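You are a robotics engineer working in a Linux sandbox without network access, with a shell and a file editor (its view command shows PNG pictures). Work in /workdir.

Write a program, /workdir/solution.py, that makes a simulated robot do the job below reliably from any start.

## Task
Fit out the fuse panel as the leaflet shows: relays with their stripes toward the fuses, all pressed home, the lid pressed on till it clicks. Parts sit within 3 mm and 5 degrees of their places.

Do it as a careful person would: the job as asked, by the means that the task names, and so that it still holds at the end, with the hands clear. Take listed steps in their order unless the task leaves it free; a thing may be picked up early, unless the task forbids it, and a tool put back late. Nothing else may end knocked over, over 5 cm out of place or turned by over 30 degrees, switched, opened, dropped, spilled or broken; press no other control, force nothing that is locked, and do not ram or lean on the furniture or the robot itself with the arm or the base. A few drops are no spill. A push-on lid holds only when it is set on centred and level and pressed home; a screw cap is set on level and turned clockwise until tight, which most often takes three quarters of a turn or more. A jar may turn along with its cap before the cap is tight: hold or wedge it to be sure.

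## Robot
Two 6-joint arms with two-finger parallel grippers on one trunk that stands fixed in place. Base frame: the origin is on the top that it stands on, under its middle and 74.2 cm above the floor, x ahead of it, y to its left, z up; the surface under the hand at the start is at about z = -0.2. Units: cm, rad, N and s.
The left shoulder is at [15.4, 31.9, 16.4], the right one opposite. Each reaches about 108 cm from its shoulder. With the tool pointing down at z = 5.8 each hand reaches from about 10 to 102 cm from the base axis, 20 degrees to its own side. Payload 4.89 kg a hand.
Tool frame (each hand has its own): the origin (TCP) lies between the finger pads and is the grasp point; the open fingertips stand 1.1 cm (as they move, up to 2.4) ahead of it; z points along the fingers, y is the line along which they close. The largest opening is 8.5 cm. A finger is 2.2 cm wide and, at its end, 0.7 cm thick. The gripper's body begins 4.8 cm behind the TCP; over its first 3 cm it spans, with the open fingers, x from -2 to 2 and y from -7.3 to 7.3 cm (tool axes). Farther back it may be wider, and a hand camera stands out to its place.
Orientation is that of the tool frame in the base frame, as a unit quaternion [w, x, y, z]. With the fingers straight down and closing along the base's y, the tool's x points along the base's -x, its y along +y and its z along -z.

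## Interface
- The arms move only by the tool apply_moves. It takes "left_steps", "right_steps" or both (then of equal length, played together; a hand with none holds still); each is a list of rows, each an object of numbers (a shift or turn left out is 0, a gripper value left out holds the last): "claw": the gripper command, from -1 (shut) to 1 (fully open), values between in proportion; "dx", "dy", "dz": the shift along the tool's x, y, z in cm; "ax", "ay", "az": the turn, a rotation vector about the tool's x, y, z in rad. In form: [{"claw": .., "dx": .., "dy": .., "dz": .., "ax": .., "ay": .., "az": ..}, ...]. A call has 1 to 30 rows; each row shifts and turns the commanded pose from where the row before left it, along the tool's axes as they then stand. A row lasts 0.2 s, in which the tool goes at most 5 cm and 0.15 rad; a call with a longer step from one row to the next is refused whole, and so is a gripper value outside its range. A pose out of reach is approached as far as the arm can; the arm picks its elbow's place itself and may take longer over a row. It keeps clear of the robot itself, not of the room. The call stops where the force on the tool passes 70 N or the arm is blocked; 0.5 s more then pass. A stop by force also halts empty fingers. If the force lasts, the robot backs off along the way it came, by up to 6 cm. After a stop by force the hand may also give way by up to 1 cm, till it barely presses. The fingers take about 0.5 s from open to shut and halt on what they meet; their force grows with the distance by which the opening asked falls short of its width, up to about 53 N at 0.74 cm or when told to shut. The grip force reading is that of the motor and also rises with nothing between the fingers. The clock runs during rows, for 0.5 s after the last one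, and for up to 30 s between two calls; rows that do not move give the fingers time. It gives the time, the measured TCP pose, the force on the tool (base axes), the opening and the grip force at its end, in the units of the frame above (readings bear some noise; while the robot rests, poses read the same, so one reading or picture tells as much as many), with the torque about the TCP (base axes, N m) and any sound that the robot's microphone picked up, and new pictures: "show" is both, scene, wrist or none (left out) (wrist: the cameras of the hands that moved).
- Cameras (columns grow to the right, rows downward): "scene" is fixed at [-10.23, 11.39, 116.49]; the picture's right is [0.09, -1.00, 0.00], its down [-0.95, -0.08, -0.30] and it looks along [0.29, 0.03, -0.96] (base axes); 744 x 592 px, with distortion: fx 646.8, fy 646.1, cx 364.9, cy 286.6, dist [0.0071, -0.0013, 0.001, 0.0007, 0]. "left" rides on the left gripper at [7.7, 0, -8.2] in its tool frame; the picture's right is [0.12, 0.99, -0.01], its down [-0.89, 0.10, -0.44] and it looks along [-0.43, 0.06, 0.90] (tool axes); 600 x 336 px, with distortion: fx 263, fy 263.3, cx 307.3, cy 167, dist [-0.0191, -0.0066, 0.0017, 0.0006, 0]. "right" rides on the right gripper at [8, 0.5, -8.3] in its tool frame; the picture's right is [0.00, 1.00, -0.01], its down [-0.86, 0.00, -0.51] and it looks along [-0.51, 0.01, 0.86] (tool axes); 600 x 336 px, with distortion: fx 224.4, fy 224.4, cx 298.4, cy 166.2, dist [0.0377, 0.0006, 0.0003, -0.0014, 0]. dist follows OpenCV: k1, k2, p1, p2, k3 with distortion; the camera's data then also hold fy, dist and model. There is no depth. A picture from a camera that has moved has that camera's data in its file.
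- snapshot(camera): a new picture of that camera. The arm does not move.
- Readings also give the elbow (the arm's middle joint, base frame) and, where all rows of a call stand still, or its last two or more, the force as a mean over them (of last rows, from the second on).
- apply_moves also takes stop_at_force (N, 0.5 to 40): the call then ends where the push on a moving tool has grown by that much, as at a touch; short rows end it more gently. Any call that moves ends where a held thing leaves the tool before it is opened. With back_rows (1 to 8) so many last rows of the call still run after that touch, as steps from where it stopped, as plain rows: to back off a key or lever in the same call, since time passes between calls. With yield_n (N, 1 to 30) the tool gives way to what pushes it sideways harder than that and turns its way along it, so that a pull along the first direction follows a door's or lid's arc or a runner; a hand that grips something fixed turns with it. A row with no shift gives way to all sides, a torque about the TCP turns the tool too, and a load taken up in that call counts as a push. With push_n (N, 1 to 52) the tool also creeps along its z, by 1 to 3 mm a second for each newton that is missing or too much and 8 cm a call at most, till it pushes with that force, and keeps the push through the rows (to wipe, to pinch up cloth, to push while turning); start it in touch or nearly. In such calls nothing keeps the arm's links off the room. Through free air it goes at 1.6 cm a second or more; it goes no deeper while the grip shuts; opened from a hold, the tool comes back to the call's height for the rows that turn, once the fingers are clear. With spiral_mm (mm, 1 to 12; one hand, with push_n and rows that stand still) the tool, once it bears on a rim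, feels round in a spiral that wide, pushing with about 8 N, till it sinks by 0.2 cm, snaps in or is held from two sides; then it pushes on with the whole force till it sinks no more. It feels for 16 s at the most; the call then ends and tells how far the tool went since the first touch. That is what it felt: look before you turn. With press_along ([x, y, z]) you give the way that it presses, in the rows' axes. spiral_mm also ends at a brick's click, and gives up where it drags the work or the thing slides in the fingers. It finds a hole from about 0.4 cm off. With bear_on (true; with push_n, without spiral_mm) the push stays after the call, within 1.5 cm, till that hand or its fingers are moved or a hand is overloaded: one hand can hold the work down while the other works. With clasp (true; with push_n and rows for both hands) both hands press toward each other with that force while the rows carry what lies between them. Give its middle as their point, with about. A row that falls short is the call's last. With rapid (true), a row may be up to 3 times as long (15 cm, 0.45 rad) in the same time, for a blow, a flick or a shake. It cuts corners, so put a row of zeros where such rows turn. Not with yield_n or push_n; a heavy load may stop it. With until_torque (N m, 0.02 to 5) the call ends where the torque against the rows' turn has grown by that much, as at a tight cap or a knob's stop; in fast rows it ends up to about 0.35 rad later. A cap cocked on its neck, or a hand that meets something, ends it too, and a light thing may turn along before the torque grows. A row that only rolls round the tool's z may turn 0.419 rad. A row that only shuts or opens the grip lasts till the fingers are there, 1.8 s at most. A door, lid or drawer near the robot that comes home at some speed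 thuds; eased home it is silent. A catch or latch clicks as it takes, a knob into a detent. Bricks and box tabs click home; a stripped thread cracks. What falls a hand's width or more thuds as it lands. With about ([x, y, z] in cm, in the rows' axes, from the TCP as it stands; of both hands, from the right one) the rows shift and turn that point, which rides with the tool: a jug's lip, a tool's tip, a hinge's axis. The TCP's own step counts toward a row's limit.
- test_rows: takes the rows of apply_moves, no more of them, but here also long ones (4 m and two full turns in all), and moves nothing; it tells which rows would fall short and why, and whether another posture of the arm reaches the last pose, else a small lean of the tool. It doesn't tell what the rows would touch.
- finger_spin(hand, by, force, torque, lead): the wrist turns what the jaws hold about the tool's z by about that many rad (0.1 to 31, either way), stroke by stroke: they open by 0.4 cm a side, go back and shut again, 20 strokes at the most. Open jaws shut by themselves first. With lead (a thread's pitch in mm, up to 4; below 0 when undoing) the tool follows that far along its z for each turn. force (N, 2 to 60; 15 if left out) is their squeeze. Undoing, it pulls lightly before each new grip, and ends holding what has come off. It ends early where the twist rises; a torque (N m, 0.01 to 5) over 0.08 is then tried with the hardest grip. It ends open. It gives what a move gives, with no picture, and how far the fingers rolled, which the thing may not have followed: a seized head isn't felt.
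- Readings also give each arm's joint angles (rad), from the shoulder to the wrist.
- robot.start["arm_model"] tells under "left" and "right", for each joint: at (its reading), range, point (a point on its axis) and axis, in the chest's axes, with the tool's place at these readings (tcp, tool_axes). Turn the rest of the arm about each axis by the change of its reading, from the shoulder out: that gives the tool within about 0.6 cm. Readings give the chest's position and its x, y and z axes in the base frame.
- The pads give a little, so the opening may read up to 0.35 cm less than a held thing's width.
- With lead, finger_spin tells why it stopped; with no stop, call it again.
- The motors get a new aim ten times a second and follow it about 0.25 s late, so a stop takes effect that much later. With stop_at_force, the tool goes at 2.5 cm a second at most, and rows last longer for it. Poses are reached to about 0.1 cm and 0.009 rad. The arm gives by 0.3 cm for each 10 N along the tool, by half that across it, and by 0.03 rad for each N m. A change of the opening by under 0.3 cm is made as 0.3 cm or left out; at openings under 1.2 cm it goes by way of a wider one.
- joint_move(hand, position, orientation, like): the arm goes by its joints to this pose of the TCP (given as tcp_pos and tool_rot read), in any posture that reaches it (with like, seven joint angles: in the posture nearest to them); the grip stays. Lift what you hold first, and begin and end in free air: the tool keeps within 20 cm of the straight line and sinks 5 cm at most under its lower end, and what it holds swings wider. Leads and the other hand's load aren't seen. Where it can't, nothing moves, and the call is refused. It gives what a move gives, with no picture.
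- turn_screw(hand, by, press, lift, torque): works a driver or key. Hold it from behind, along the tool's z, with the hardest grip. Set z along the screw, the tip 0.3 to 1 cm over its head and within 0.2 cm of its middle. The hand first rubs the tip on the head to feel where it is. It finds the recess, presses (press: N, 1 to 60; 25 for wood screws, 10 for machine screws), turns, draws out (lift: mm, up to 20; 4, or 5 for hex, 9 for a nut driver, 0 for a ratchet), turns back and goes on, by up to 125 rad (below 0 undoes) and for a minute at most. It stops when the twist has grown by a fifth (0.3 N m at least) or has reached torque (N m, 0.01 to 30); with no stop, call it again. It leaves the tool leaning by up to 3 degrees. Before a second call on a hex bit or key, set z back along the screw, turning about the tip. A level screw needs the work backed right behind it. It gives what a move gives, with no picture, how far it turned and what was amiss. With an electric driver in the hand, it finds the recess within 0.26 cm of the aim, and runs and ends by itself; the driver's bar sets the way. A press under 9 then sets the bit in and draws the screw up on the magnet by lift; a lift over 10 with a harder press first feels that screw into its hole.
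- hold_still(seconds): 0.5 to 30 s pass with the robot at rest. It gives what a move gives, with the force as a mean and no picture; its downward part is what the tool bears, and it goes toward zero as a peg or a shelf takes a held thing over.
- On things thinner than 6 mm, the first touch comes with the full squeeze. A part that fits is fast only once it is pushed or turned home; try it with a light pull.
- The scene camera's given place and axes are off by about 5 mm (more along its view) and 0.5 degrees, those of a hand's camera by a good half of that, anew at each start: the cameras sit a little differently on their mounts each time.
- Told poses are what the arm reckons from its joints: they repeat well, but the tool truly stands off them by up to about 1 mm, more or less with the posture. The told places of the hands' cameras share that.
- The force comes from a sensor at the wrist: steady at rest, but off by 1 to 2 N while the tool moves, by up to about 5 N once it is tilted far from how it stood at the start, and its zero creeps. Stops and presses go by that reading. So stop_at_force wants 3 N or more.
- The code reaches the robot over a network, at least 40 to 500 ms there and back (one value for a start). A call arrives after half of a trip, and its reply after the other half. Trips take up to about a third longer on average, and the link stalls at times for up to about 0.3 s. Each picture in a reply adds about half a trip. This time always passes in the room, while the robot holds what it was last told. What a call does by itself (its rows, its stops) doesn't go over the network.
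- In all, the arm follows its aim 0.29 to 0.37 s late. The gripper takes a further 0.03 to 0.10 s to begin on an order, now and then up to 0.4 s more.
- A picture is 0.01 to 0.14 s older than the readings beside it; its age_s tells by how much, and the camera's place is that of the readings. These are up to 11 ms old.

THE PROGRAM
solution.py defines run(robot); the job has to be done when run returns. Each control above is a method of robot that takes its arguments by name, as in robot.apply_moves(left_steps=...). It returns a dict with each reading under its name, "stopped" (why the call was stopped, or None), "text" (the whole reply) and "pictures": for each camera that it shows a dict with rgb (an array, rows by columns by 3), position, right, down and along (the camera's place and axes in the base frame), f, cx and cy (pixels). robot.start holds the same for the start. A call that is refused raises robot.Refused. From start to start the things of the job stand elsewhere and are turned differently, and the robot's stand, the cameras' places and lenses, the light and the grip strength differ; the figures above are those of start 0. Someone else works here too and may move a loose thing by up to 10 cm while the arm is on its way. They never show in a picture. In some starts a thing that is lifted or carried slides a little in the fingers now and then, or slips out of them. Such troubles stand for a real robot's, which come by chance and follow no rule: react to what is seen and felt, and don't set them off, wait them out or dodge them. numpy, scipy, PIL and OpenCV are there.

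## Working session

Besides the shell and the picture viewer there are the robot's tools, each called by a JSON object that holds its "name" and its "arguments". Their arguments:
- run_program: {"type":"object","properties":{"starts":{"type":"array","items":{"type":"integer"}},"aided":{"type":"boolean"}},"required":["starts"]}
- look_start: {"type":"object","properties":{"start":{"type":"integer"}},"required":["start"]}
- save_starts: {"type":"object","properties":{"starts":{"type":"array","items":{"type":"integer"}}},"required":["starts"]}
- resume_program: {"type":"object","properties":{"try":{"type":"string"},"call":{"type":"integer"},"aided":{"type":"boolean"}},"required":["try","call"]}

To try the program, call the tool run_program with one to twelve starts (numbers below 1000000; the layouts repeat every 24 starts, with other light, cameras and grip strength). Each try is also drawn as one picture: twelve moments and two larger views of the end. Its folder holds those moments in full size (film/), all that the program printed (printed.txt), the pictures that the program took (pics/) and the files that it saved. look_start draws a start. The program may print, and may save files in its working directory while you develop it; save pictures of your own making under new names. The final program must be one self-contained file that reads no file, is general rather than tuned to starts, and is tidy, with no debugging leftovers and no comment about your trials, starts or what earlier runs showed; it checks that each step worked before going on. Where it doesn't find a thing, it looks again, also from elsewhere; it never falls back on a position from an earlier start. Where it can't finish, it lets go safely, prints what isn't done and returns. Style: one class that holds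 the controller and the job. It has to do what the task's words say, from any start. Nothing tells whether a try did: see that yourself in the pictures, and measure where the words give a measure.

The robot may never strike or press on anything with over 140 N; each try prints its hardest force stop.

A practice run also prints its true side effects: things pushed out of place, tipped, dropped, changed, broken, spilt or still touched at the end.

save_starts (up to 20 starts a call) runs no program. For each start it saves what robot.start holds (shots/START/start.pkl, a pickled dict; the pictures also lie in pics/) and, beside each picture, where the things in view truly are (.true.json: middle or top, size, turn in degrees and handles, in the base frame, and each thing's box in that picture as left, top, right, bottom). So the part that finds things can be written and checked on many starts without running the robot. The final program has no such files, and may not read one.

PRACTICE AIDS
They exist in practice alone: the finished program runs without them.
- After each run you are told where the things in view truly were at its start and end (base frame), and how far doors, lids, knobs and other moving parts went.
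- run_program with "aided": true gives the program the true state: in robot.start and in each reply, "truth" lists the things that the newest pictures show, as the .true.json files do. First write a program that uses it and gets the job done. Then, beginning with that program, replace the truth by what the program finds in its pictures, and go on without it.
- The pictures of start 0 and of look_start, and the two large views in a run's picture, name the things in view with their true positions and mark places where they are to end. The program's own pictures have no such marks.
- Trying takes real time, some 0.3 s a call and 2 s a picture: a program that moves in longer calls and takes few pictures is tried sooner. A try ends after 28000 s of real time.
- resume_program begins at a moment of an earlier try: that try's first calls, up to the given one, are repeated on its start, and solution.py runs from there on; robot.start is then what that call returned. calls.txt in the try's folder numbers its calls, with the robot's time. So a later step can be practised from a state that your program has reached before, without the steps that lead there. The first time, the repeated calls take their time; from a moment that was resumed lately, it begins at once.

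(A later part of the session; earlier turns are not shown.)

```bash
cd /workdir; cat src/00_head.py src/05_math.py src/10_body.py
```

```text
"""Fit out the fuse panel as its leaflet shows.

One hand picks a part up as it lies, the other takes it over by its head and plugs it in.
Lengths are in cm, angles in rad, forces in N; poses are 4 x 4 matrices in the base frame.
"""
from itertools import product
from types import SimpleNamespace as Item

import cv2
import numpy as np
from numpy.linalg import inv, norm
from scipy.optimize import least_squares, linear_sum_assignment
from scipy.spatial.transform import Rotation

X, Y, Z = np.eye(3)
HANDS = ("left", "right")
OTHER = {"left": "right", "right": "left"}
INWARD = {"left": -1, "right": 1}
ROW_KEYS = ("dx", "dy", "dz", "ax", "ay", "az")
STILL = {"dx": 0.0}
WIDEST = 8.5

# Joint limits, narrowed so that the arm keeps away from its singular postures.
JOINT_LOW = np.array([-1.7, -1.3, 0.35, -1.0, 0.35, -2.95])
JOINT_HIGH = np.array([2.6, 1.6, 2.75, 4.6, 2.7, 2.95])
JOINT_COST = np.array([2.0, 2.0, 1.5, 1.0, 1.0, 1.0])

# The kit at scale 1. A part's frame has its origin on the head, z along the pins, x along the
# row and y away from a relay's stripe. The panel's frame lies on its top, y toward the relays.
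PITCH = 3.8
ROWS = (4.2, -0.4, -4.4)
PANEL_HEIGHT = 4.0
LEDGE_HEIGHT = 2.6
OUTLINE = {"relay": (3.12, 3.12), "fuse": (3.165, 1.165)}
BODY = {"relay": (2.8, 2.8, 2.53), "fuse": (2.92, 0.89, 2.16), "lid": (6.0, 1.6, 2.0),
        "fuse holder": (21.0, 10.0, 2.0), "relay holder": (22.6, 5.2, 2.0)}
BELOW_BODY = {"relay": (1.8, 2.0, 1.17), "fuse": (2.5, 0.2, 1.27), "lid": (20.85, 14.25, 4.8)}
SEATS = [(row, column) for row in range(3) for column in range(5)]


def unit(v):
    v = np.asarray(v, float)
    return v / (norm(v, axis=-1, keepdims=True) + 1e-12)


def dot(a, b):
    return np.sum(a * b, axis=-1)


def grid(*axes):
    """All combinations of the given values, one in each row."""
    return np.stack(np.meshgrid(*axes, indexing="ij"), -1).reshape(-1, len(axes)).astype(float)


def shift(offset):
    offset = np.asarray(offset, float)
    pose = np.tile(np.eye(4), offset.shape[:-1] + (1, 1))
    pose[..., :3, 3] = offset
    return pose


def turn(vector):
    vector = np.asarray(vector, float)
    pose = shift(np.zeros_like(vector))
    pose[..., :3, :3] = Rotation.from_rotvec(vector.reshape(-1, 3)).as_matrix().reshape(vector.shape + (3,))
    return pose


def spin(axis, angle):
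    return turn(np.multiply.outer(angle, axis))


def frame(origin, z, y):
    """The pose with this z axis whose y axis is nearest to the one given."""
    origin, z, y = np.broadcast_arrays(origin, unit(z), y)
    x = unit(np.cross(y, z))
    pose = shift(origin)
    pose[..., :3, :3] = np.stack([x, np.cross(z, x), z], -1)
    return pose


def carry(pose, points):
    """Points (k x 3) of a frame, seen from outside it."""
    return np.asarray(points) @ np.swapaxes(pose[..., :3, :3], -1, -2) + pose[..., None, :3, 3]


def step_between(a, b):
    """The shift and the rotation vector that lead from pose a to pose b, in the axes of a."""
    step = inv(a) @ b
    return step[:3, 3], Rotation.from_matrix(step[:3, :3]).as_rotvec()


def box(pose, middle, size):
    return pose @ shift(middle), np.asarray(size, float) / 2


def box_distance(points, boxes):
    """The signed distance of each point from the nearest box."""
    nearest = np.full(points.shape[:-1], np.inf)
    for pose, half in boxes:
        beyond = np.abs((points - pose[:3, 3]) @ pose[:3, :3]) - half
        nearest = np.minimum(nearest, norm(np.maximum(beyond, 0), axis=-1) + np.minimum(beyond.max(-1), 0))
    return nearest


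def ball_gap(a, b):
    """The least gap between two sets of balls (x, y, z, radius)."""
    p, q = a[..., :3], b[..., :3]
    squared = dot(p, p)[..., :, None] + dot(q, q)[..., None, :] - 2 * p @ np.swapaxes(q, -1, -2)
    return (np.sqrt(np.maximum(squared, 0)) - a[..., :, None, 3] - b[..., None, :, 3]).min((-1, -2))


def carry_balls(pose, balls):
    centres = carry(pose, balls[:, :3])
    return np.concatenate([centres, np.broadcast_to(balls[:, 3:], centres.shape[:-1] + (1,))], -1)


class FusePanelFitter:
    """The controller of both arms and the job. A step that does not work out raises RuntimeError."""

    def __init__(self, robot):
        self.robot = robot
        self.reply = robot.start
        self.random = np.random.default_rng(0)
        self.aim = {hand: self.tool(hand) for hand in HANDS}
        self.mounts = {hand: [inv(self.tool(hand)) @ self.told_pose(robot.start["pictures"][hand])] for hand in HANDS}
        self.lens = {hand: np.eye(4) for hand in HANDS}
        self.rays = {}
        self.held = {hand: None for hand in HANDS}
        self.clicks = 0
        self.scale = 1.0
        self.table = 0.0
        self.headroom = 30.0
        self.panel = None
        self.panel_for = {}
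        self.leaflet = None
        self.things = []
        self.plan = {}
        self.seated = {}
        self.lid_on = False

    # ------------------------------------------------------------------ the robot's shape

    def tool(self, hand):
        pose = shift(self.reply[hand + "_tcp_pos"])
        pose[:3, :3] = Rotation.from_quat(np.roll(self.reply[hand + "_tool_rot"], -1)).as_matrix()
        return pose

    def joints(self, hand):
        return np.delete(self.reply[hand + "_joint angles"], 2)

    def opening(self, hand):
        return float(np.clip(self.reply[hand + "_gripper_width"], 0, WIDEST))

    @staticmethod
    def tip(opening):
        """How far the fingertips stand ahead of the TCP; the fingers swing on links."""
        return np.sqrt(5.715 ** 2 - (opening / 2 - 0.55) ** 2) - 3.285

    def shoulder(self, hand):
        return np.add(self.robot.start["arm_model"][hand]["point"][0], self.robot.start["chest position"])

    def forward(self, hand, joints):
        """The tool's pose and the corners of the arm's links at these joint angles."""
        side = INWARD[hand]
        pan, lift, elbow, pitch, yaw, roll = np.moveaxis(np.asarray(joints)[..., None], -2, 0)
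        out = np.cos(pan) * X + side * np.sin(pan) * Y
        across = side * np.cross(Z, out)
        root = self.shoulder(hand) + 0 * out
        knee = root + 42.5 * (np.sin(lift) * out + np.cos(lift) * Z)
        wrist = knee + 39.2 * (np.sin(lift + elbow) * out + np.cos(lift + elbow) * Z)
        slope = lift + elbow - pitch
        link = np.cos(slope) * out - np.sin(slope) * Z
        z = np.cos(yaw) * across - np.sin(yaw) * (np.cos(slope) * Z + np.sin(slope) * out)
        x = -np.cos(roll) * link - side * np.sin(roll) * np.cross(z, link)
        bend = wrist + 13.4 * across
        hub = bend + 10 * link
        corners = [root - 11 * Z, root, root + 14 * across, knee + 14 * across, knee, wrist, wrist - 1.5 * across,
                   bend, bend - 2 * link, hub, hub - 2 * z, hub + 9 * z]
        return frame(hub + 24.2 * z, z, np.cross(z, x)), np.stack(corners, -2)

    def inverse(self, hand, pose):
        """The joint angles for tool poses, and whether each pose is in reach."""
        side = INWARD[hand]
        x, z = pose[..., :3, 0], pose[..., :3, 2]
        hub = pose[..., :3, 3] - 24.2 * z - self.shoulder(hand)
        radius = norm(hub[..., :2], axis=-1)
        pan = side * np.arctan2(hub[..., 1], hub[..., 0]) - np.arcsin(13.4 / np.maximum(radius, 13.4))
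        out = np.multiply.outer(np.cos(pan), X) + side * np.multiply.outer(np.sin(pan), Y)
        yaw = np.arccos(np.clip(side * dot(z, np.cross(Z, out)), -1, 1))
        slope = np.arctan2(-dot(z, out), -z[..., 2])
        link = np.cos(slope)[..., None] * out - np.multiply.outer(np.sin(slope), Z)
        ahead, above = dot(hub - 10 * link, out), (hub - 10 * link)[..., 2]
        elbow = np.arccos(np.clip((ahead ** 2 + above ** 2 - 42.5 ** 2 - 39.2 ** 2) / (2 * 42.5 * 39.2), -1, 1))
        lift = np.arctan2(ahead, above) - np.arctan2(39.2 * np.sin(elbow), 42.5 + 39.2 * np.cos(elbow))
        pitch = (lift + elbow - slope + 1.3) % (2 * np.pi) - 1.3
        roll = np.arctan2(-side * dot(np.cross(z, link), x), -dot(link, x))
        joints = np.stack([pan, lift, elbow, pitch, yaw, roll], -1)
        return joints, (radius > 17) & np.all((joints > JOINT_LOW) & (joints < JOINT_HIGH), -1)

    def hand_balls(self, opening, fine=False):
        """The gripper and its camera as balls in the tool frame; fine ones follow the fingers closely."""
        tip, jaw = self.tip(opening), opening / 2
        balls = [(0, 0, -13, 4.2), (0, 0, -10.6, 4.2), (0, 0, -7.5, 2.9), (8.5, 0, -9.4, 2.7), (5.3, 0, -10.5, 1.3)]
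        knuckle = np.array([0, 5.3, -6.3 - 0.28 * opening, 1.6])
        finger = [(0, 2.2, -7.8, 2.4), *np.linspace((0, jaw + 2, tip - 5.3, 1.5), knuckle, 4 if fine else 3)]
        if fine:
            finger += [(x, jaw + y, tip - 0.15, 0.15) for x in np.linspace(-0.95, 0.95, 7) for y in (0.15, 0.6)]
            finger += [(x, jaw + y, tip - z, 0.35) for x in np.linspace(-0.78, 0.78, 4)
                       for y, first in ((0.37, 0.55), (1.05, 1.15)) for z in np.arange(first, 3.8, 0.6)]
            finger += [(x, jaw + 0.8, tip - 4.4, 0.8) for x in (-1.2, 0, 1.2)]
            finger += [(x, jaw / 2 + 1, tip / 2 - 6, 0.9) for x in (-1.1, 1.1)]
        else:
            finger += [(0, jaw + 0.6, tip - 0.9, 1.3), (0, jaw + 0.7, tip - 2.5, 1.4), (0, jaw + 0.8, tip - 4.6, 2)]
        return np.vstack([balls, finger, np.multiply(finger, (1, -1, 1, 1))])

    def body(self, hand, joints, opening=None, fine=False):
        """An arm as balls, in groups from its root to its hand."""
        tool, corners = self.forward(hand, joints)

        def link(first, count, *radii):
            share = np.linspace(0, 1, count)[:, None]
            centres = corners[..., first, None, :] * (1 - share) + corners[..., first + 1, None, :] * share
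            radius = np.interp(share, np.linspace(0, 1, len(radii)), radii)
            return np.concatenate([centres, np.broadcast_to(radius, centres.shape[:-1] + (1,))], -1)

        groups = Item(root=np.concatenate([link(0, 3, 7.8, 6.8), link(1, 3, 6.8, 7.5), link(2, 9, 6.5, 5, 5, 5, 6.5)], -2),
                      forearm=np.concatenate([link(3, 3, 7.5, 6.5), link(4, 9, 6, 4.6, 4.4, 4.4, 4.6)], -2),
                      knuckle=link(6, 4, 4.8),
                      wrist=np.concatenate([link(8, 4, 4.8), link(10, 4, 4.8, 4.2)], -2),
                      hand=carry_balls(tool, self.hand_balls(self.opening(hand) if opening is None else opening, fine)))
        groups.all = np.concatenate(list(vars(groups).values()), -2)
        groups.tool, groups.hub = tool, corners[..., 9, :]
        return groups

    @staticmethod
    def mast():
        """The camera mast between the arms, as balls."""
        return np.vstack([[(0, 0, 2, 6.2)], np.linspace((-8, 0, 11, 4), (5.5, 0, 11, 3.6), 5),
                          np.linspace((0, 0, 13, 3.2), (-16, 0, 85, 3.6), 18), [(-10, 0, 95, 12)]])
```

```bash
cd /workdir; cat src/20_motion.py src/30_camera.py
```

```text
    # ------------------------------------------------------------------ what is in the way

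    def boxes_of(self, thing, pose=None):
        pose = thing.pose if pose is None else pose
        body = np.multiply(BODY[thing.kind], self.scale)
        boxes = [box(pose, body * Z / 2, body)]
        if thing.kind in BELOW_BODY:
            below = np.multiply(BELOW_BODY[thing.kind], self.scale)
            boxes.append(box(pose, (body + below / 2) * Z, below))
        return boxes

    def panel_boxes(self):
        """The socket block, its base, the screwed ears and the connectors at the back."""
        shapes = [((0, 0, -2), (20, 13.4, 4)), ((0, -0.1, -2.7), (21, 14.6, 2.6)), ((0, 0, -3.7), (25.8, 2.4, 0.6))]
        shapes += [((u, 7.9, -2.75), (3.7, 1.6, 1.9)) for u in (-5.7, 0, 5.7)]
        return [box(self.panel, *np.multiply(shape, self.scale)) for shape in shapes]

    def fixtures(self):
        boxes = [box(shift(self.shoulder(hand) * (1, 1, 0)), -Z, (20, 20, 2)) for hand in HANDS]
        if self.panel is not None:
            boxes += self.panel_boxes()
        if self.leaflet is not None:
            width, height = self.leaflet.size
            boxes.append(box(self.leaflet.pose, (0, height / 2, -10), (width, height, 20)))
        return boxes

    def obstacles(self, skip=None):
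        loose = [thing for thing in self.things if thing is not skip]
        return self.fixtures() + [piece for thing in loose for piece in self.boxes_of(thing)]

    def clearance(self, hand, joints, opening=None, hand_too=True):
        """Room to spare between an arm and everything but the other arm's moving links."""
        arm = self.body(hand, joints, opening)
        links = np.concatenate([arm.forearm, arm.knuckle, arm.wrist], -2)
        end = np.concatenate([arm.wrist, arm.hand], -2)
        column = [(*(self.shoulder(OTHER[hand]) - drop * Z), 7.5) for drop in (0, 6, 11)]
        boxes = self.obstacles()
        if self.panel is not None:
            boxes.append(box(self.panel, (0, 100, 0), (400, 118, 400)))  # the wall behind the bench

        def from_room(balls, floor):
            return (np.minimum(box_distance(balls[..., :3], boxes), balls[..., 2] - floor) - balls[..., 3]).min(-1)

        gaps = [from_room(links, self.table + 3) - 2,
                ball_gap(arm.all, np.vstack([self.mast(), column])) - 1,
                ball_gap(np.concatenate([arm.knuckle, end], -2), arm.root) - 1.5,
                ball_gap(end, arm.forearm) - 0.5, ball_gap(arm.hand, arm.knuckle) - 0.5]
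        if hand_too:
            gaps.append(from_room(arm.hand, self.table + self.headroom) - 1)
            if self.held[hand] is not None:
                load = carry_balls(arm.tool, self.load_balls(self.held[hand]))
                x, y = arm.tool[..., 0, 3], arm.tool[..., 1, 3]
                gaps += [from_room(load, self.table + 3) - 0.5, ball_gap(load, arm.root), ball_gap(load, self.mast()),
                         x, 62 - np.abs(y)]  # a load stays over the bench
        return np.min(gaps, 0)

    def load_balls(self, thing):
        if thing.kind == "lid":
            balls = grid(np.linspace(-8.5, 8.5, 6), np.linspace(-5.3, 5.3, 4), [4.4], [2.7])
        else:
            balls = np.array([(0, 0, 1.8, 2.1)])
        return carry_balls(thing.grip, balls * self.scale)

    def arm_balls(self, hand):
        arm = self.body(hand, self.joints(hand))
        if self.held[hand] is None:
            return arm.all
        return np.vstack([arm.all, carry_balls(arm.tool, self.load_balls(self.held[hand]))])

    # ------------------------------------------------------------------ moving

    def play(self, hand, rows, **options):
        """Send rows to an arm; tells why it stopped, if it did."""
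        for first in range(0, len(rows), 30):
            self.reply = self.robot.apply_moves(**{hand + "_steps": rows[first:first + 30]}, **options)
            self.clicks += any(sound in str(self.reply.get("heard")) for sound in ("snap", "click"))
            if self.reply["stopped"]:
                self.aim = {side: self.tool(side) for side in HANDS}
                break
        return self.reply["stopped"]

    @staticmethod
    def rows_through(poses):
        return [dict(zip(ROW_KEYS, np.concatenate(step_between(a, b)).tolist())) for a, b in zip(poses, poses[1:])]

    def follow(self, hand, poses, opening=None, pressing=False, **options):
        """Move through poses that lie a row apart. Unless it is meant to press, the hand has to arrive."""
        rows = self.rows_through([self.aim[hand], *poses]) + [STILL]
        if opening is not None:
            rows[0]["claw"] = 2 * opening / WIDEST - 1
        self.aim[hand] = poses[-1]
        stopped = self.play(hand, rows, **options)
        if not pressing:
            off, twist = map(norm, step_between(self.tool(hand), poses[-1]))
            if off > 0.2 or twist > 0.02:
                self.aim[hand] = self.tool(hand)
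            if stopped or off > 2.5 or twist > 0.15:
                raise RuntimeError(f"the {hand} hand did not arrive: {stopped or 'it fell short'}")
        return stopped

    def line(self, hand, goal, stride=3.0, **options):
        offset, twist = step_between(self.aim[hand], goal)
        share = np.linspace(0, 1, int(max(norm(offset) / stride, norm(twist) / 0.12)) + 2)[1:, None]
        return self.follow(hand, list(self.aim[hand] @ shift(share * offset) @ turn(share * twist)), **options)

    def settle(self, hand, goal):
        """Make up for what the hand stands off its goal."""
        for _ in range(2):
            offset, twist = step_between(self.tool(hand), goal)
            if norm(offset) < 0.06 and norm(twist) < 0.009:
                break
            self.aim[hand] = self.tool(hand)
            self.line(hand, goal)

    def jaws(self, hand, opening):
        self.play(hand, [{"claw": 2 * opening / WIDEST - 1}])
        return self.opening(hand)

    def route(self, hand, goal, opening):
        """Joint angles of the corners of a clear way to the goal, or None."""
        start = self.inverse(hand, self.aim[hand])[0]
        other = self.arm_balls(OTHER[hand])
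        sweep = np.array([60, 60, 50, 28, 25, 11])

        def spare(joints):
            return np.minimum(self.clearance(hand, joints, opening), ball_gap(self.body(hand, joints, opening).all, other) - 2)

        ends = np.array([start, goal])
        owed = np.minimum(spare(ends), 0) - 0.2

        def free(a, b):
            way = np.linspace(a, b, int(np.abs(b - a) @ sweep / 2) + 2)
            allowed = np.minimum((owed + 0.05 * np.abs(way[:, None] - ends) @ sweep).min(1), 0)
            return all(np.all(spare(way[::stride]) >= allowed[::stride]) for stride in (6, 1))

        if free(start, goal):
            return [start, goal]
        vias = start + self.random.uniform(0, 1, (1200, 1)) * (goal - start)
        vias += self.random.normal(size=vias.shape) * np.geomspace(0.05, 1, len(vias))[:, None] / JOINT_COST
        vias = vias[np.all((vias > JOINT_LOW) & (vias < JOINT_HIGH), 1)]
        vias = vias[self.inverse(hand, self.forward(hand, vias)[0])[1] & (spare(vias) > 0.3)]
        vias = vias[np.argsort(self.effort(start, vias) + self.effort(goal, vias))]
        firsts, lasts = [], []
        for via in np.vstack([vias[:40], vias[40::5]]):
            leaves, arrives = free(start, via), free(via, goal)
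            if leaves and arrives:
                return [start, via, goal]
            pairs = [(via, last) for last in lasts[-3:] if leaves] + [(first, via) for first in firsts[-3:] if arrives]
            for pair in pairs:
                if free(*pair):
                    return [start, *pair, goal]
            firsts += [via] * leaves
            lasts += [via] * arrives
        return None

    @staticmethod
    def effort(a, b):
        return norm((b - a) * JOINT_COST, axis=-1)

    def drive(self, hand, corners, opening=None):
        """Play a way in joint space as rows."""
        way = np.vstack([np.linspace(a, b, int(np.abs(b - a).sum() / 0.015) + 2) for a, b in zip(corners, corners[1:])])
        poses = self.forward(hand, way)[0]
        stride = 4.0 if self.held[hand] is None else 2.8
        kept, last = [], 0
        for i in range(1, len(way)):
            offset, twist = step_between(poses[last], poses[i])
            if norm(offset) > stride - 0.5 or norm(twist) > 0.13 or np.abs(way[i] - way[last]).max() > 0.17 or i == len(way) - 1:
                kept.append(poses[i])
                last = i
        self.follow(hand, kept, opening)

    def make_room(self, hand, space, gap):
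        """Swing an arm to the nearest resting posture that leaves the given balls clear."""
        now = self.joints(hand)
        rests = np.array([(pan, lift, elbow, lift + elbow, np.pi / 2, now[5]) for pan in np.arange(-1.6, 2.5, 0.1)
                          for lift, elbow in ((-0.3, 2.1), (-0.5, 2.0), (-0.35, 1.45))])
        gaps = ball_gap(self.body(hand, rests).all, space)
        cost = self.effort(now, rests) + 2 * np.maximum(gap - gaps, 0) + 100 * (self.clearance(hand, rests) < 0)
        for rest in rests[np.argsort(cost)[:4]]:
            corners = self.route(hand, rest, self.opening(hand))
            if corners:
                return self.drive(hand, corners)
        raise RuntimeError(f"the {hand} arm finds no way to stand aside")

    def travel(self, hand, goal, opening=None, space=np.empty((0, 4))):
        """Take an arm to these joint angles; the other arm gives way, also out of the further space named."""
        other = OTHER[hand]
        widest = max(opening or 0, self.opening(hand))
        needed = np.vstack([self.body(hand, goal, widest).all, space])
        corners = self.route(hand, goal, widest) if ball_gap(needed, self.arm_balls(other)) > 2.5 else None
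        for gap in (5, 15):
            if corners is None:
                swept = self.body(hand, np.linspace(self.joints(hand), goal, 6), widest).all.reshape(-1, 4)
                self.make_room(other, np.vstack([needed, swept - (0, 0, 0, 2)]), gap)
                corners = self.route(hand, goal, widest)
        if corners is None:
            raise RuntimeError(f"the {hand} arm finds no clear way")
        self.drive(hand, corners, opening)

    # ------------------------------------------------------------------ cameras

    @staticmethod
    def told_pose(picture):
        return frame(picture["position"], picture["along"], picture["down"])

    def mount(self, hand):
        """The told place of a hand's camera in its tool frame."""
        mean = np.mean(self.mounts[hand], 0)
        return frame(mean[:3, 3], mean[:3, 2], mean[:3, 1])

    def look(self, hand):
        """A new picture of a hand's camera, with the distance at which the robot itself blocks each ray."""
        picture = self.robot.snapshot(camera=hand)["pictures"][hand]
        told = self.told_pose(picture)
        self.mounts[hand].append(inv(self.tool(hand)) @ told)
        if hand not in self.rays:
            height, width = picture["rgb"].shape[:2]
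            matrix = np.array([[picture["f"], 0, picture["cx"]], [0, picture["fy"], picture["cy"]], [0, 0, 1]])
            flat = cv2.undistortPoints(grid(range(height), range(width))[:, None, ::-1].copy(), matrix, np.array(picture["dist"]))
            self.rays[hand] = unit(np.insert(flat.reshape(height, width, 2), 2, 1, -1)).astype(np.float32)
        view = Item(hand=hand, picture=picture, told=told, pose=told @ self.lens[hand], tool=told @ inv(self.mount(hand)),
                    tone=self.tone(cv2.GaussianBlur(picture["rgb"].astype(np.float32), (0, 0), 0.7)))
        rays = self.rays[hand][1::3, 1::3]
        depth = np.full(rays.shape[:2], 999, np.float32)
        balls = np.vstack([self.mast()] + [self.body(side, self.joints(side), fine=True).all for side in HANDS])
        for *centre, radius in carry_balls(inv(view.pose), balls):
            if norm(centre) > radius + 2.5:
                along = rays @ np.float32(centre)
                hit = (along > 0) & (np.dot(centre, centre) - along ** 2 < (1.1 * radius + 0.1) ** 2)
                depth[hit] = np.minimum(depth[hit], along[hit])
        view.robot = cv2.resize(depth, view.tone.shape[1::-1], interpolation=cv2.INTER_NEAREST)
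        return view

    @staticmethod
    def tone(rgb):
        """Colours as log brightness, log red over green and log blue over green."""
        red, green, blue = np.moveaxis(np.log(np.asarray(rgb, np.float32) + 15), -1, 0)
        return np.stack([(red + green + blue) / 3, red - green, blue - green], -1)

    @staticmethod
    def project(view, points):
        """Pixel columns and rows of points; those out of the lens's field come out far off the picture."""
        local = (points - view.pose[:3, 3]) @ view.pose[:3, :3]
        depth = np.maximum(local[..., 2], 1e-3)
        x, y = local[..., 0] / depth, local[..., 1] / depth
        picture = view.picture
        k1, k2, p1, p2, k3 = picture["dist"]
        r = np.minimum(x * x + y * y, 4)
        gain = 1 + r * (k1 + r * (k2 + r * k3)) + 2 * np.clip(p1 * y + p2 * x, -0.1, 0.1)
        return np.stack([(x * gain + p2 * r) * picture["f"] + picture["cx"],
                         (y * gain + p1 * r) * picture["fy"] + picture["cy"]], -1)

    @staticmethod
    def sample(image, pixels):
        """An image's values at any array of pixel places; zero off the picture."""
        flat = np.clip(pixels, -9, 9999).reshape(-1, 2).astype(np.float32)
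        places = np.pad(flat, ((0, -len(flat) % 1024), (0, 0))).reshape(-1, 1024, 2)
        values = cv2.remap(image, places, None, cv2.INTER_LINEAR).reshape((-1,) + image.shape[2:])
        return values[:len(flat)].reshape(pixels.shape[:-1] + image.shape[2:])

    def in_sight(self, view, points, depth=None):
        """Which points are in the picture and not hidden, by the robot or by what a depth image holds."""
        pixels = np.rint(self.project(view, points))
        inside = np.all((pixels > 2) & (pixels < np.subtract(view.robot.shape[::-1], 3)), -1)
        return inside & (self.sample(view.robot if depth is None else depth, pixels) > norm(points - view.pose[:3, 3], axis=-1) - 0.2)

    @staticmethod
    def ray_depth(eye, rays, boxes):
        """How far rays from one point go until they meet a box."""
        depth = np.full(rays.shape[:-1], 999, np.float32)
        for pose, half in boxes:
            origin, slope = (eye - pose[:3, 3]) @ pose[:3, :3], 1 / (rays @ pose[:3, :3] + 1e-9)
            enter, leave = (-origin * slope - half * np.abs(slope)).max(-1), (-origin * slope + half * np.abs(slope)).min(-1)
            depth = np.where((enter < leave) & (leave > 0), np.minimum(depth, enter), depth)
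        return depth.astype(np.float32)

    def look_at(self, target, side, distance, hands=HANDS, down=None, loyalty=6.0):
        """Take a picture of a point from about the given side and distance; down sets the picture's turn."""
        target = np.asarray(target, float)
        sides = unit(np.vstack([[side], unit(side) + self.random.normal(size=(70, 3)) * np.linspace(0.05, 0.6, 70)[:, None]]))
        sides = sides[sides[:, 2] > 0.35]
        eyes = target + sides * distance * np.append(1, self.random.uniform(1, 1.25, len(sides) - 1))[:, None]
        lengths = norm(eyes - target, axis=1)
        blocked = self.ray_depth(target, sides, [b for b in self.obstacles() if box_distance(target, [b]) > 0.9]) < lengths
        sight = np.insert(np.linspace(eyes, target, 12, axis=1)[:, 1:], 3, 1.5, -1)
        angles = np.arange(0, 2 * np.pi, np.pi / 8)
        downs = np.stack([np.cos(angles), np.sin(angles), 0 * angles], -1)
        best = []
        for hand in hands:
            gaze = frame(self.mount(hand)[:3, 3], (-0.27, 0, 1), -X)
            joints, reached = self.inverse(hand, frame(eyes[:, None], -sides[:, None], downs) @ inv(gaze))
            arm = self.body(hand, joints, WIDEST)
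            shaded = np.minimum(ball_gap(arm.root, sight[:, None]), ball_gap(sight, self.mast())[:, None]) < 0
            cost = loyalty * (norm(sides - unit(side), axis=1) + lengths / distance)[:, None] + 20 * (blocked[:, None] | shaded)
            cost += self.effort(self.joints(hand), joints) + 1.5 * (ball_gap(arm.all, self.arm_balls(OTHER[hand])) < 2.5)
            if down is not None:
                cost += loyalty * norm(downs - down, axis=1)
            cost[~reached | (self.clearance(hand, joints, WIDEST) < 0.3)] = np.inf
            i, j = np.unravel_index(cost.argmin(), cost.shape)
            best.append((cost[i, j], hand, joints[i, j], sight[i]))
        cost, hand, joints, sight = min(best, key=lambda option: option[0])
        if cost == np.inf:
            raise RuntimeError("no camera can be brought to look there")
        self.travel(hand, joints, WIDEST, sight)
        return self.look(hand)
```

```bash
cd /workdir; cat src/40_panel.py dev/collect.py dev/build.sh dev/vis.py
```

```text
    # ------------------------------------------------------------------ the panel

    @staticmethod
    def seat_kind(seat):
        return "fuse" if seat[0] else "relay"

    def seat_pose(self, seat, hand=None):
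        """The pose of a part that is pressed home in this seat, as the given hand reckons it."""
        row, column = seat
        head = np.array([(column - 2) * PITCH, ROWS[row], BODY[self.seat_kind(seat)][2]]) * self.scale
        return self.panel_for.get(hand, self.panel) @ frame(head, -Z, Y)

    def outline_points(self):
        """Points on the white outlines of the sockets at scale 1, and the direction across the line at each."""
        points, across = [], []
        for row, column in SEATS:
            width, height = OUTLINE[self.seat_kind((row, column))]
            middle = np.array([(column - 2) * PITCH, ROWS[row], 0])
            for side, share in product((-0.5, 0.5), (-0.25, 0.25)):
                points += [middle + (share * width, side * height, 0), middle + (side * width, share * (height - 1), 0)]
                across += [Y, X]
        return np.array(points), np.array(across)

    def climb(self, score, start, spread, rounds=14, count=150):
        """Maximise a score over parameter rows by drawing ever closer round the best ones."""
        best, spread = np.array(start, float), np.array(spread, float)
        for _ in range(rounds):
            trials = best + self.random.normal(size=(count, len(best))) * spread
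            trials[0] = best
            elite = trials[np.argsort(-score(trials))[:count // 12]]
            spread = 0.45 * spread + 0.45 * np.sqrt(np.mean((elite - best) ** 2, 0))
            best = np.average(elite, 0, np.linspace(1, 0.1, len(elite)) ** 2)
        return best, float(score(best[None])[0])

    @staticmethod
    def upright(place):
        """Poses from rows that begin with x, y, z and a turn about the vertical."""
        return shift(place[..., :3]) @ spin(Z, place[..., 3])

    def outline_score(self, view, blur):
        """A score for rows of x, y, z, turn and scale: how well the outlines meet bright lines in the picture."""
        points, _ = self.outline_points()
        blank = np.array([((column - 2) * PITCH + u, v, 0) for column in range(5) for u in (-0.5, 0.5) for v in (4.7, 3.7, 1.4, -3)])
        grey = view.picture["rgb"].mean(-1).astype(np.float32)
        lines = cv2.morphologyEx(np.log(grey + 15), cv2.MORPH_TOPHAT, np.ones((5, 5)))
        lines = cv2.GaussianBlur(np.minimum(lines, 0.4), (0, 0), blur)

        def score(rows):
            place = self.upright(rows)
            on, off = (self.sample(lines, self.project(view, carry(place, p * rows[:, 4, None, None]))) for p in (points, blank))
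            return on.mean(1) - off.mean(1)
        return score

    def find_panel(self, view):
        """The panel's rough pose from a wide picture, or None."""
        rows = grid(np.arange(15, 48, 0.7), np.arange(-25, 25, 0.7), [self.table + 3.5], np.arange(-2.3, -0.8, 0.08), [0.96])
        coarse, fine = self.outline_score(view, 2), self.outline_score(view, 1)
        scores = np.concatenate([coarse(batch) for batch in np.array_split(rows, 20)])
        fits = [self.climb(fine, rows[i], (0.3, 0.3, 0, 0.03, 0.03)) for i in np.argsort(-scores)[:8]]
        row, quality = max(fits, key=lambda fit: fit[1])
        return self.upright(row) if quality > 0.05 else None

    def measure_outlines(self, view, row):
        """Where the outlines cross the picture: which were seen, a pixel on each, and its normal there."""
        points, across = self.outline_points()
        along = np.cross(Z, across)
        offsets = np.arange(-0.36, 0.361, 0.02)

        def pixels(local):
            return self.project(view, carry(self.upright(row), local * row[4]))

        strips = points[:, None, None] + offsets[:, None, None] * across[:, None, None] + np.linspace(-0.3, 0.3, 9)[:, None] * along[:, None, None]
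        profile = self.sample(view.picture["rgb"].mean(-1).astype(np.float32), pixels(strips)).mean(-1)
        ridge = profile[:, 10:-10] - np.maximum(profile[:, :-20], profile[:, 20:])
        window = ridge.argmax(1)[:, None] + np.arange(21)
        peak = np.take_along_axis(profile, window, 1)
        weight = np.maximum(peak - peak.max(1, keepdims=True) + ridge.max(1, keepdims=True) / 2, 1e-6)
        found = points + np.average(offsets[window], 1, weight)[:, None] * across
        normal = unit(pixels(found + 0.1 * along) - pixels(found))[:, ::-1] * (1, -1)
        seen = (ridge.max(1) > 10) & self.in_sight(view, carry(self.upright(row), points * row[4]))
        return seen, pixels(found), normal

    def calibrate(self, hand, views):
        """Fit the panel's pose and size, and the true place of this hand's camera, to pictures of the outlines."""
        points, _ = self.outline_points()
        guess = np.r_[self.panel[:3, 3], np.arctan2(self.panel[1, 0], self.panel[0, 0]), self.scale]
        marks = []
        for view in views:
            rows = guess + grid(*[np.arange(-1.5, 1.6, 0.25)] * 2, [0], [0], np.arange(-0.12, 0.13, 0.03))
            row = rows[self.outline_score(view, 2.5)(rows).argmax()]
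            marks.append(self.measure_outlines(view, self.climb(self.outline_score(view, 1), row, (0.15, 0.15, 0, 0.015, 0.02))[0]))

        def misfit(values):
            world = carry(self.upright(values), points * values[4])
            lens = shift(values[5:8]) @ turn(values[8:])
            errors = [dot(self.project(Item(picture=view.picture, pose=view.told @ lens), world) - pixel, normal)[seen]
                      for view, (seen, pixel, normal) in zip(views, marks)]
            return np.concatenate(errors + [values[5:8], values[8:] * 60])

        fit = least_squares(misfit, np.r_[guess, np.zeros(6)], loss="soft_l1", f_scale=0.3, x_scale="jac")
        if np.median(np.abs(fit.fun)) > 0.4 or len(fit.fun) < 50 * len(views):
            raise RuntimeError("the pictures of the panel do not agree")
        self.lens[hand] = shift(fit.x[5:8]) @ turn(fit.x[8:])
        self.panel_for[hand] = self.upright(fit.x)
        share = 1 / len(self.panel_for)
        both = guess + share * (fit.x[:5] - guess)
        self.panel, self.scale = self.upright(both), both[4]
        self.table = both[2] - PANEL_HEIGHT * self.scale

    def study_panel(self, hand):
        """Look at the panel from several sides with one hand, and calibrate on it."""
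        right, back, _, middle = self.panel[:3].T
        toward = INWARD[hand] * right
        stations = [(Z + 0.27 * toward, -toward, 17), (Z - 0.6 * back, back, 18), (Z + 0.2 * back, back, 27), (Z - 0.27 * toward, toward, 17)]
        views = [self.look_at(middle - down, side, distance, [hand], down, loyalty=30) for side, down, distance in stations]
        self.calibrate(hand, views)
        return views


def run(robot):
    import pickle, time
    J = FusePanelFitter(robot); rec = []; truth = {}; t0 = time.time()
    snap = robot.snapshot
    class R:
        start = robot.start; Refused = robot.Refused; apply_moves = robot.apply_moves; test_rows = robot.test_rows
        @staticmethod
        def snapshot(camera):
            o = snap(camera=camera)
            for t in o.get('truth', []): truth[(t['name'], tuple(t['centre']))] = t
            rec.append(dict(tag=tag, hand=camera, picture=o['pictures'][camera], truth=o.get('truth'), reply={k: v for k, v in J.reply.items() if k not in ('pictures', 'truth', 'text')}))
            return o
    J.robot = R
    try:
        for h in HANDS:
            g = J.aim[h].copy(); g[2, 3] = 38; J.line(h, g)
        tag = 'wide'
        v = J.look_at((42, 0, 0), (-0.35, 0, 1), 48, ['right'], X, 30)
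        J.panel = J.find_panel(v); J.scale = 0.96
        v = J.look_at((55, 0, 10), (-0.8, 0, 1), 48, ['right'], X, 30)
        t = [t for t in truth.values() if 'leaflet' in t['name']][0]
        T = shift(np.r_[t['centre'][:2], t['foot_top_z'][0]]) @ spin(Z, np.radians(t['yaw'])) @ shift((0, -t['size'][1] / 2, 0)) @ spin(X, np.radians(56))
        J.leaflet = Item(pose=T, size=(t['size'][0], t['size'][2] / .82)); J.headroom = 7.5
        tag = 'cal'; J.study_panel('right')
        tag = 'leaf'; J.look_at(carry(T, [[.33 * t['size'][0], 7, 0]])[0], T[:3, 2], 19, ['right'], X, 20)
        J.look_at(carry(T, [[-.05 * t['size'][0], 7, 0]])[0], T[:3, 2], 19, ['right'], X, 20)
        for h in ('right', 'left'):
            if h == 'left':
                tag = 'cal'; J.study_panel(h)
            s = -INWARD[h]; tag = 'survey'
            for x, y, side in ((15, 10, (.4, 0, 1)), (43, 12, (-.3, 0, 1)), (47, 38, (-.2, 0, 1)), (27, 42, (.5, 0, 1)), (14, -28, (.3, .3, 1)), (36, -28, (0, .2, 1))):
                J.look_at((x, s * y, 0), np.multiply(side, (1, s, 1)), 31, [h], X, 10)
        print(J.scale, J.table, [np.round(P[:3, 3], 2) for P in J.panel_for.values()], time.time() - t0)
        parts = [t for t in truth.values() if t['name'] in ('blade fuse', 'cube relay')]
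        boxes = J.fixtures() + [box(shift(t['centre']) @ spin(Z, np.radians(t['yaw'])), (0, 0, 0), t['size']) for t in truth.values() if 'holder' in t['name'] or 'lid' in t['name']]
        parts.sort(key=lambda t: box_distance(np.array(t['centre']), boxes) - 10 * (t['tilt'] != 90))
        for t in [t for t in parts if 'fuse' in t['name']][:3] + [t for t in parts if 'relay' in t['name']][:3] + [t for t in truth.values() if 'lid' in t['name']][:1]:
            a = J.random.uniform(0, 6.3); d = np.array([np.cos(a), np.sin(a), 0]); tag = ('close', t['name'], tuple(t['centre']))
            v = J.look_at(t['centre'], Z + .7 * d, 19)
            J.look_at(t['centre'], Z - .7 * d, 19, [v.hand])
    finally:
        for r in rec: r['picture'] = dict(r['picture'], rgb=cv2.imencode('.png', r['picture']['rgb'])[1])
        pickle.dump(dict(rec=rec, truth=list(truth.values()), start={k: v for k, v in robot.start.items()}), open('rec.pkl', 'wb'))
        print(len(truth), time.time() - t0)
#!/bin/bash
# usage: build.sh [hook]
cd /workdir; cat src/*.py > dev/sol.py
if [ -n "$1" ]; then cat dev/sol.py dev/$1.py > solution.py; else cp dev/sol.py solution.py; fi
python3 -m py_compile solution.py
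import numpy as np,cv2,pickle
from scipy.spatial.transform import Rotation as Rot
np.set_printoptions(precision=3,suppress=True,linewidth=170)
def cam(p):
    R=Rot.from_matrix(np.column_stack([p['right'],p['down'],p['along']])).as_matrix()
    return dict(t=np.array(p['position']),R=R,K=np.array([[p['f'],0,p['cx']],[0,p['fy'],p['cy']],[0,0,1]]),d=np.array(p['dist']),rgb=p['rgb'])
def proj(c,X):
    Y=(np.asarray(X)-c['t'])@c['R'];x=Y[...,0]/Y[...,2];y=Y[...,1]/Y[...,2];k1,k2,p1,p2,k3=c['d'];r=x*x+y*y;f=1+r*(k1+r*(k2+r*k3))
    return np.stack([(x*f+2*p1*x*y+p2*(r+2*x*x))*c['K'][0,0]+c['K'][0,2],(y*f+p1*(r+2*y*y)+2*p2*x*y)*c['K'][1,1]+c['K'][1,2]],-1)
def corr(c,v):
    c=dict(c);c['t']=c['t']+c['R']@v[:3];c['R']=c['R']@Rot.from_rotvec(v[3:6]).as_matrix();return c
def ortho(c,o,ux,uy,W,H,res):
    u,v=np.meshgrid((np.arange(W)-W/2)*res,(np.arange(H)-H/2)*res);P=proj(c,o+u[...,None]*ux+v[...,None]*uy).astype(np.float32)
    return cv2.remap(c['rgb'],P[...,0],P[...,1],cv2.INTER_CUBIC)
def load(f,c=None):
    o=pickle.load(open(f,'rb'));return cam(o['pictures'][c] if c else list(o['pictures'].values())[0])
```

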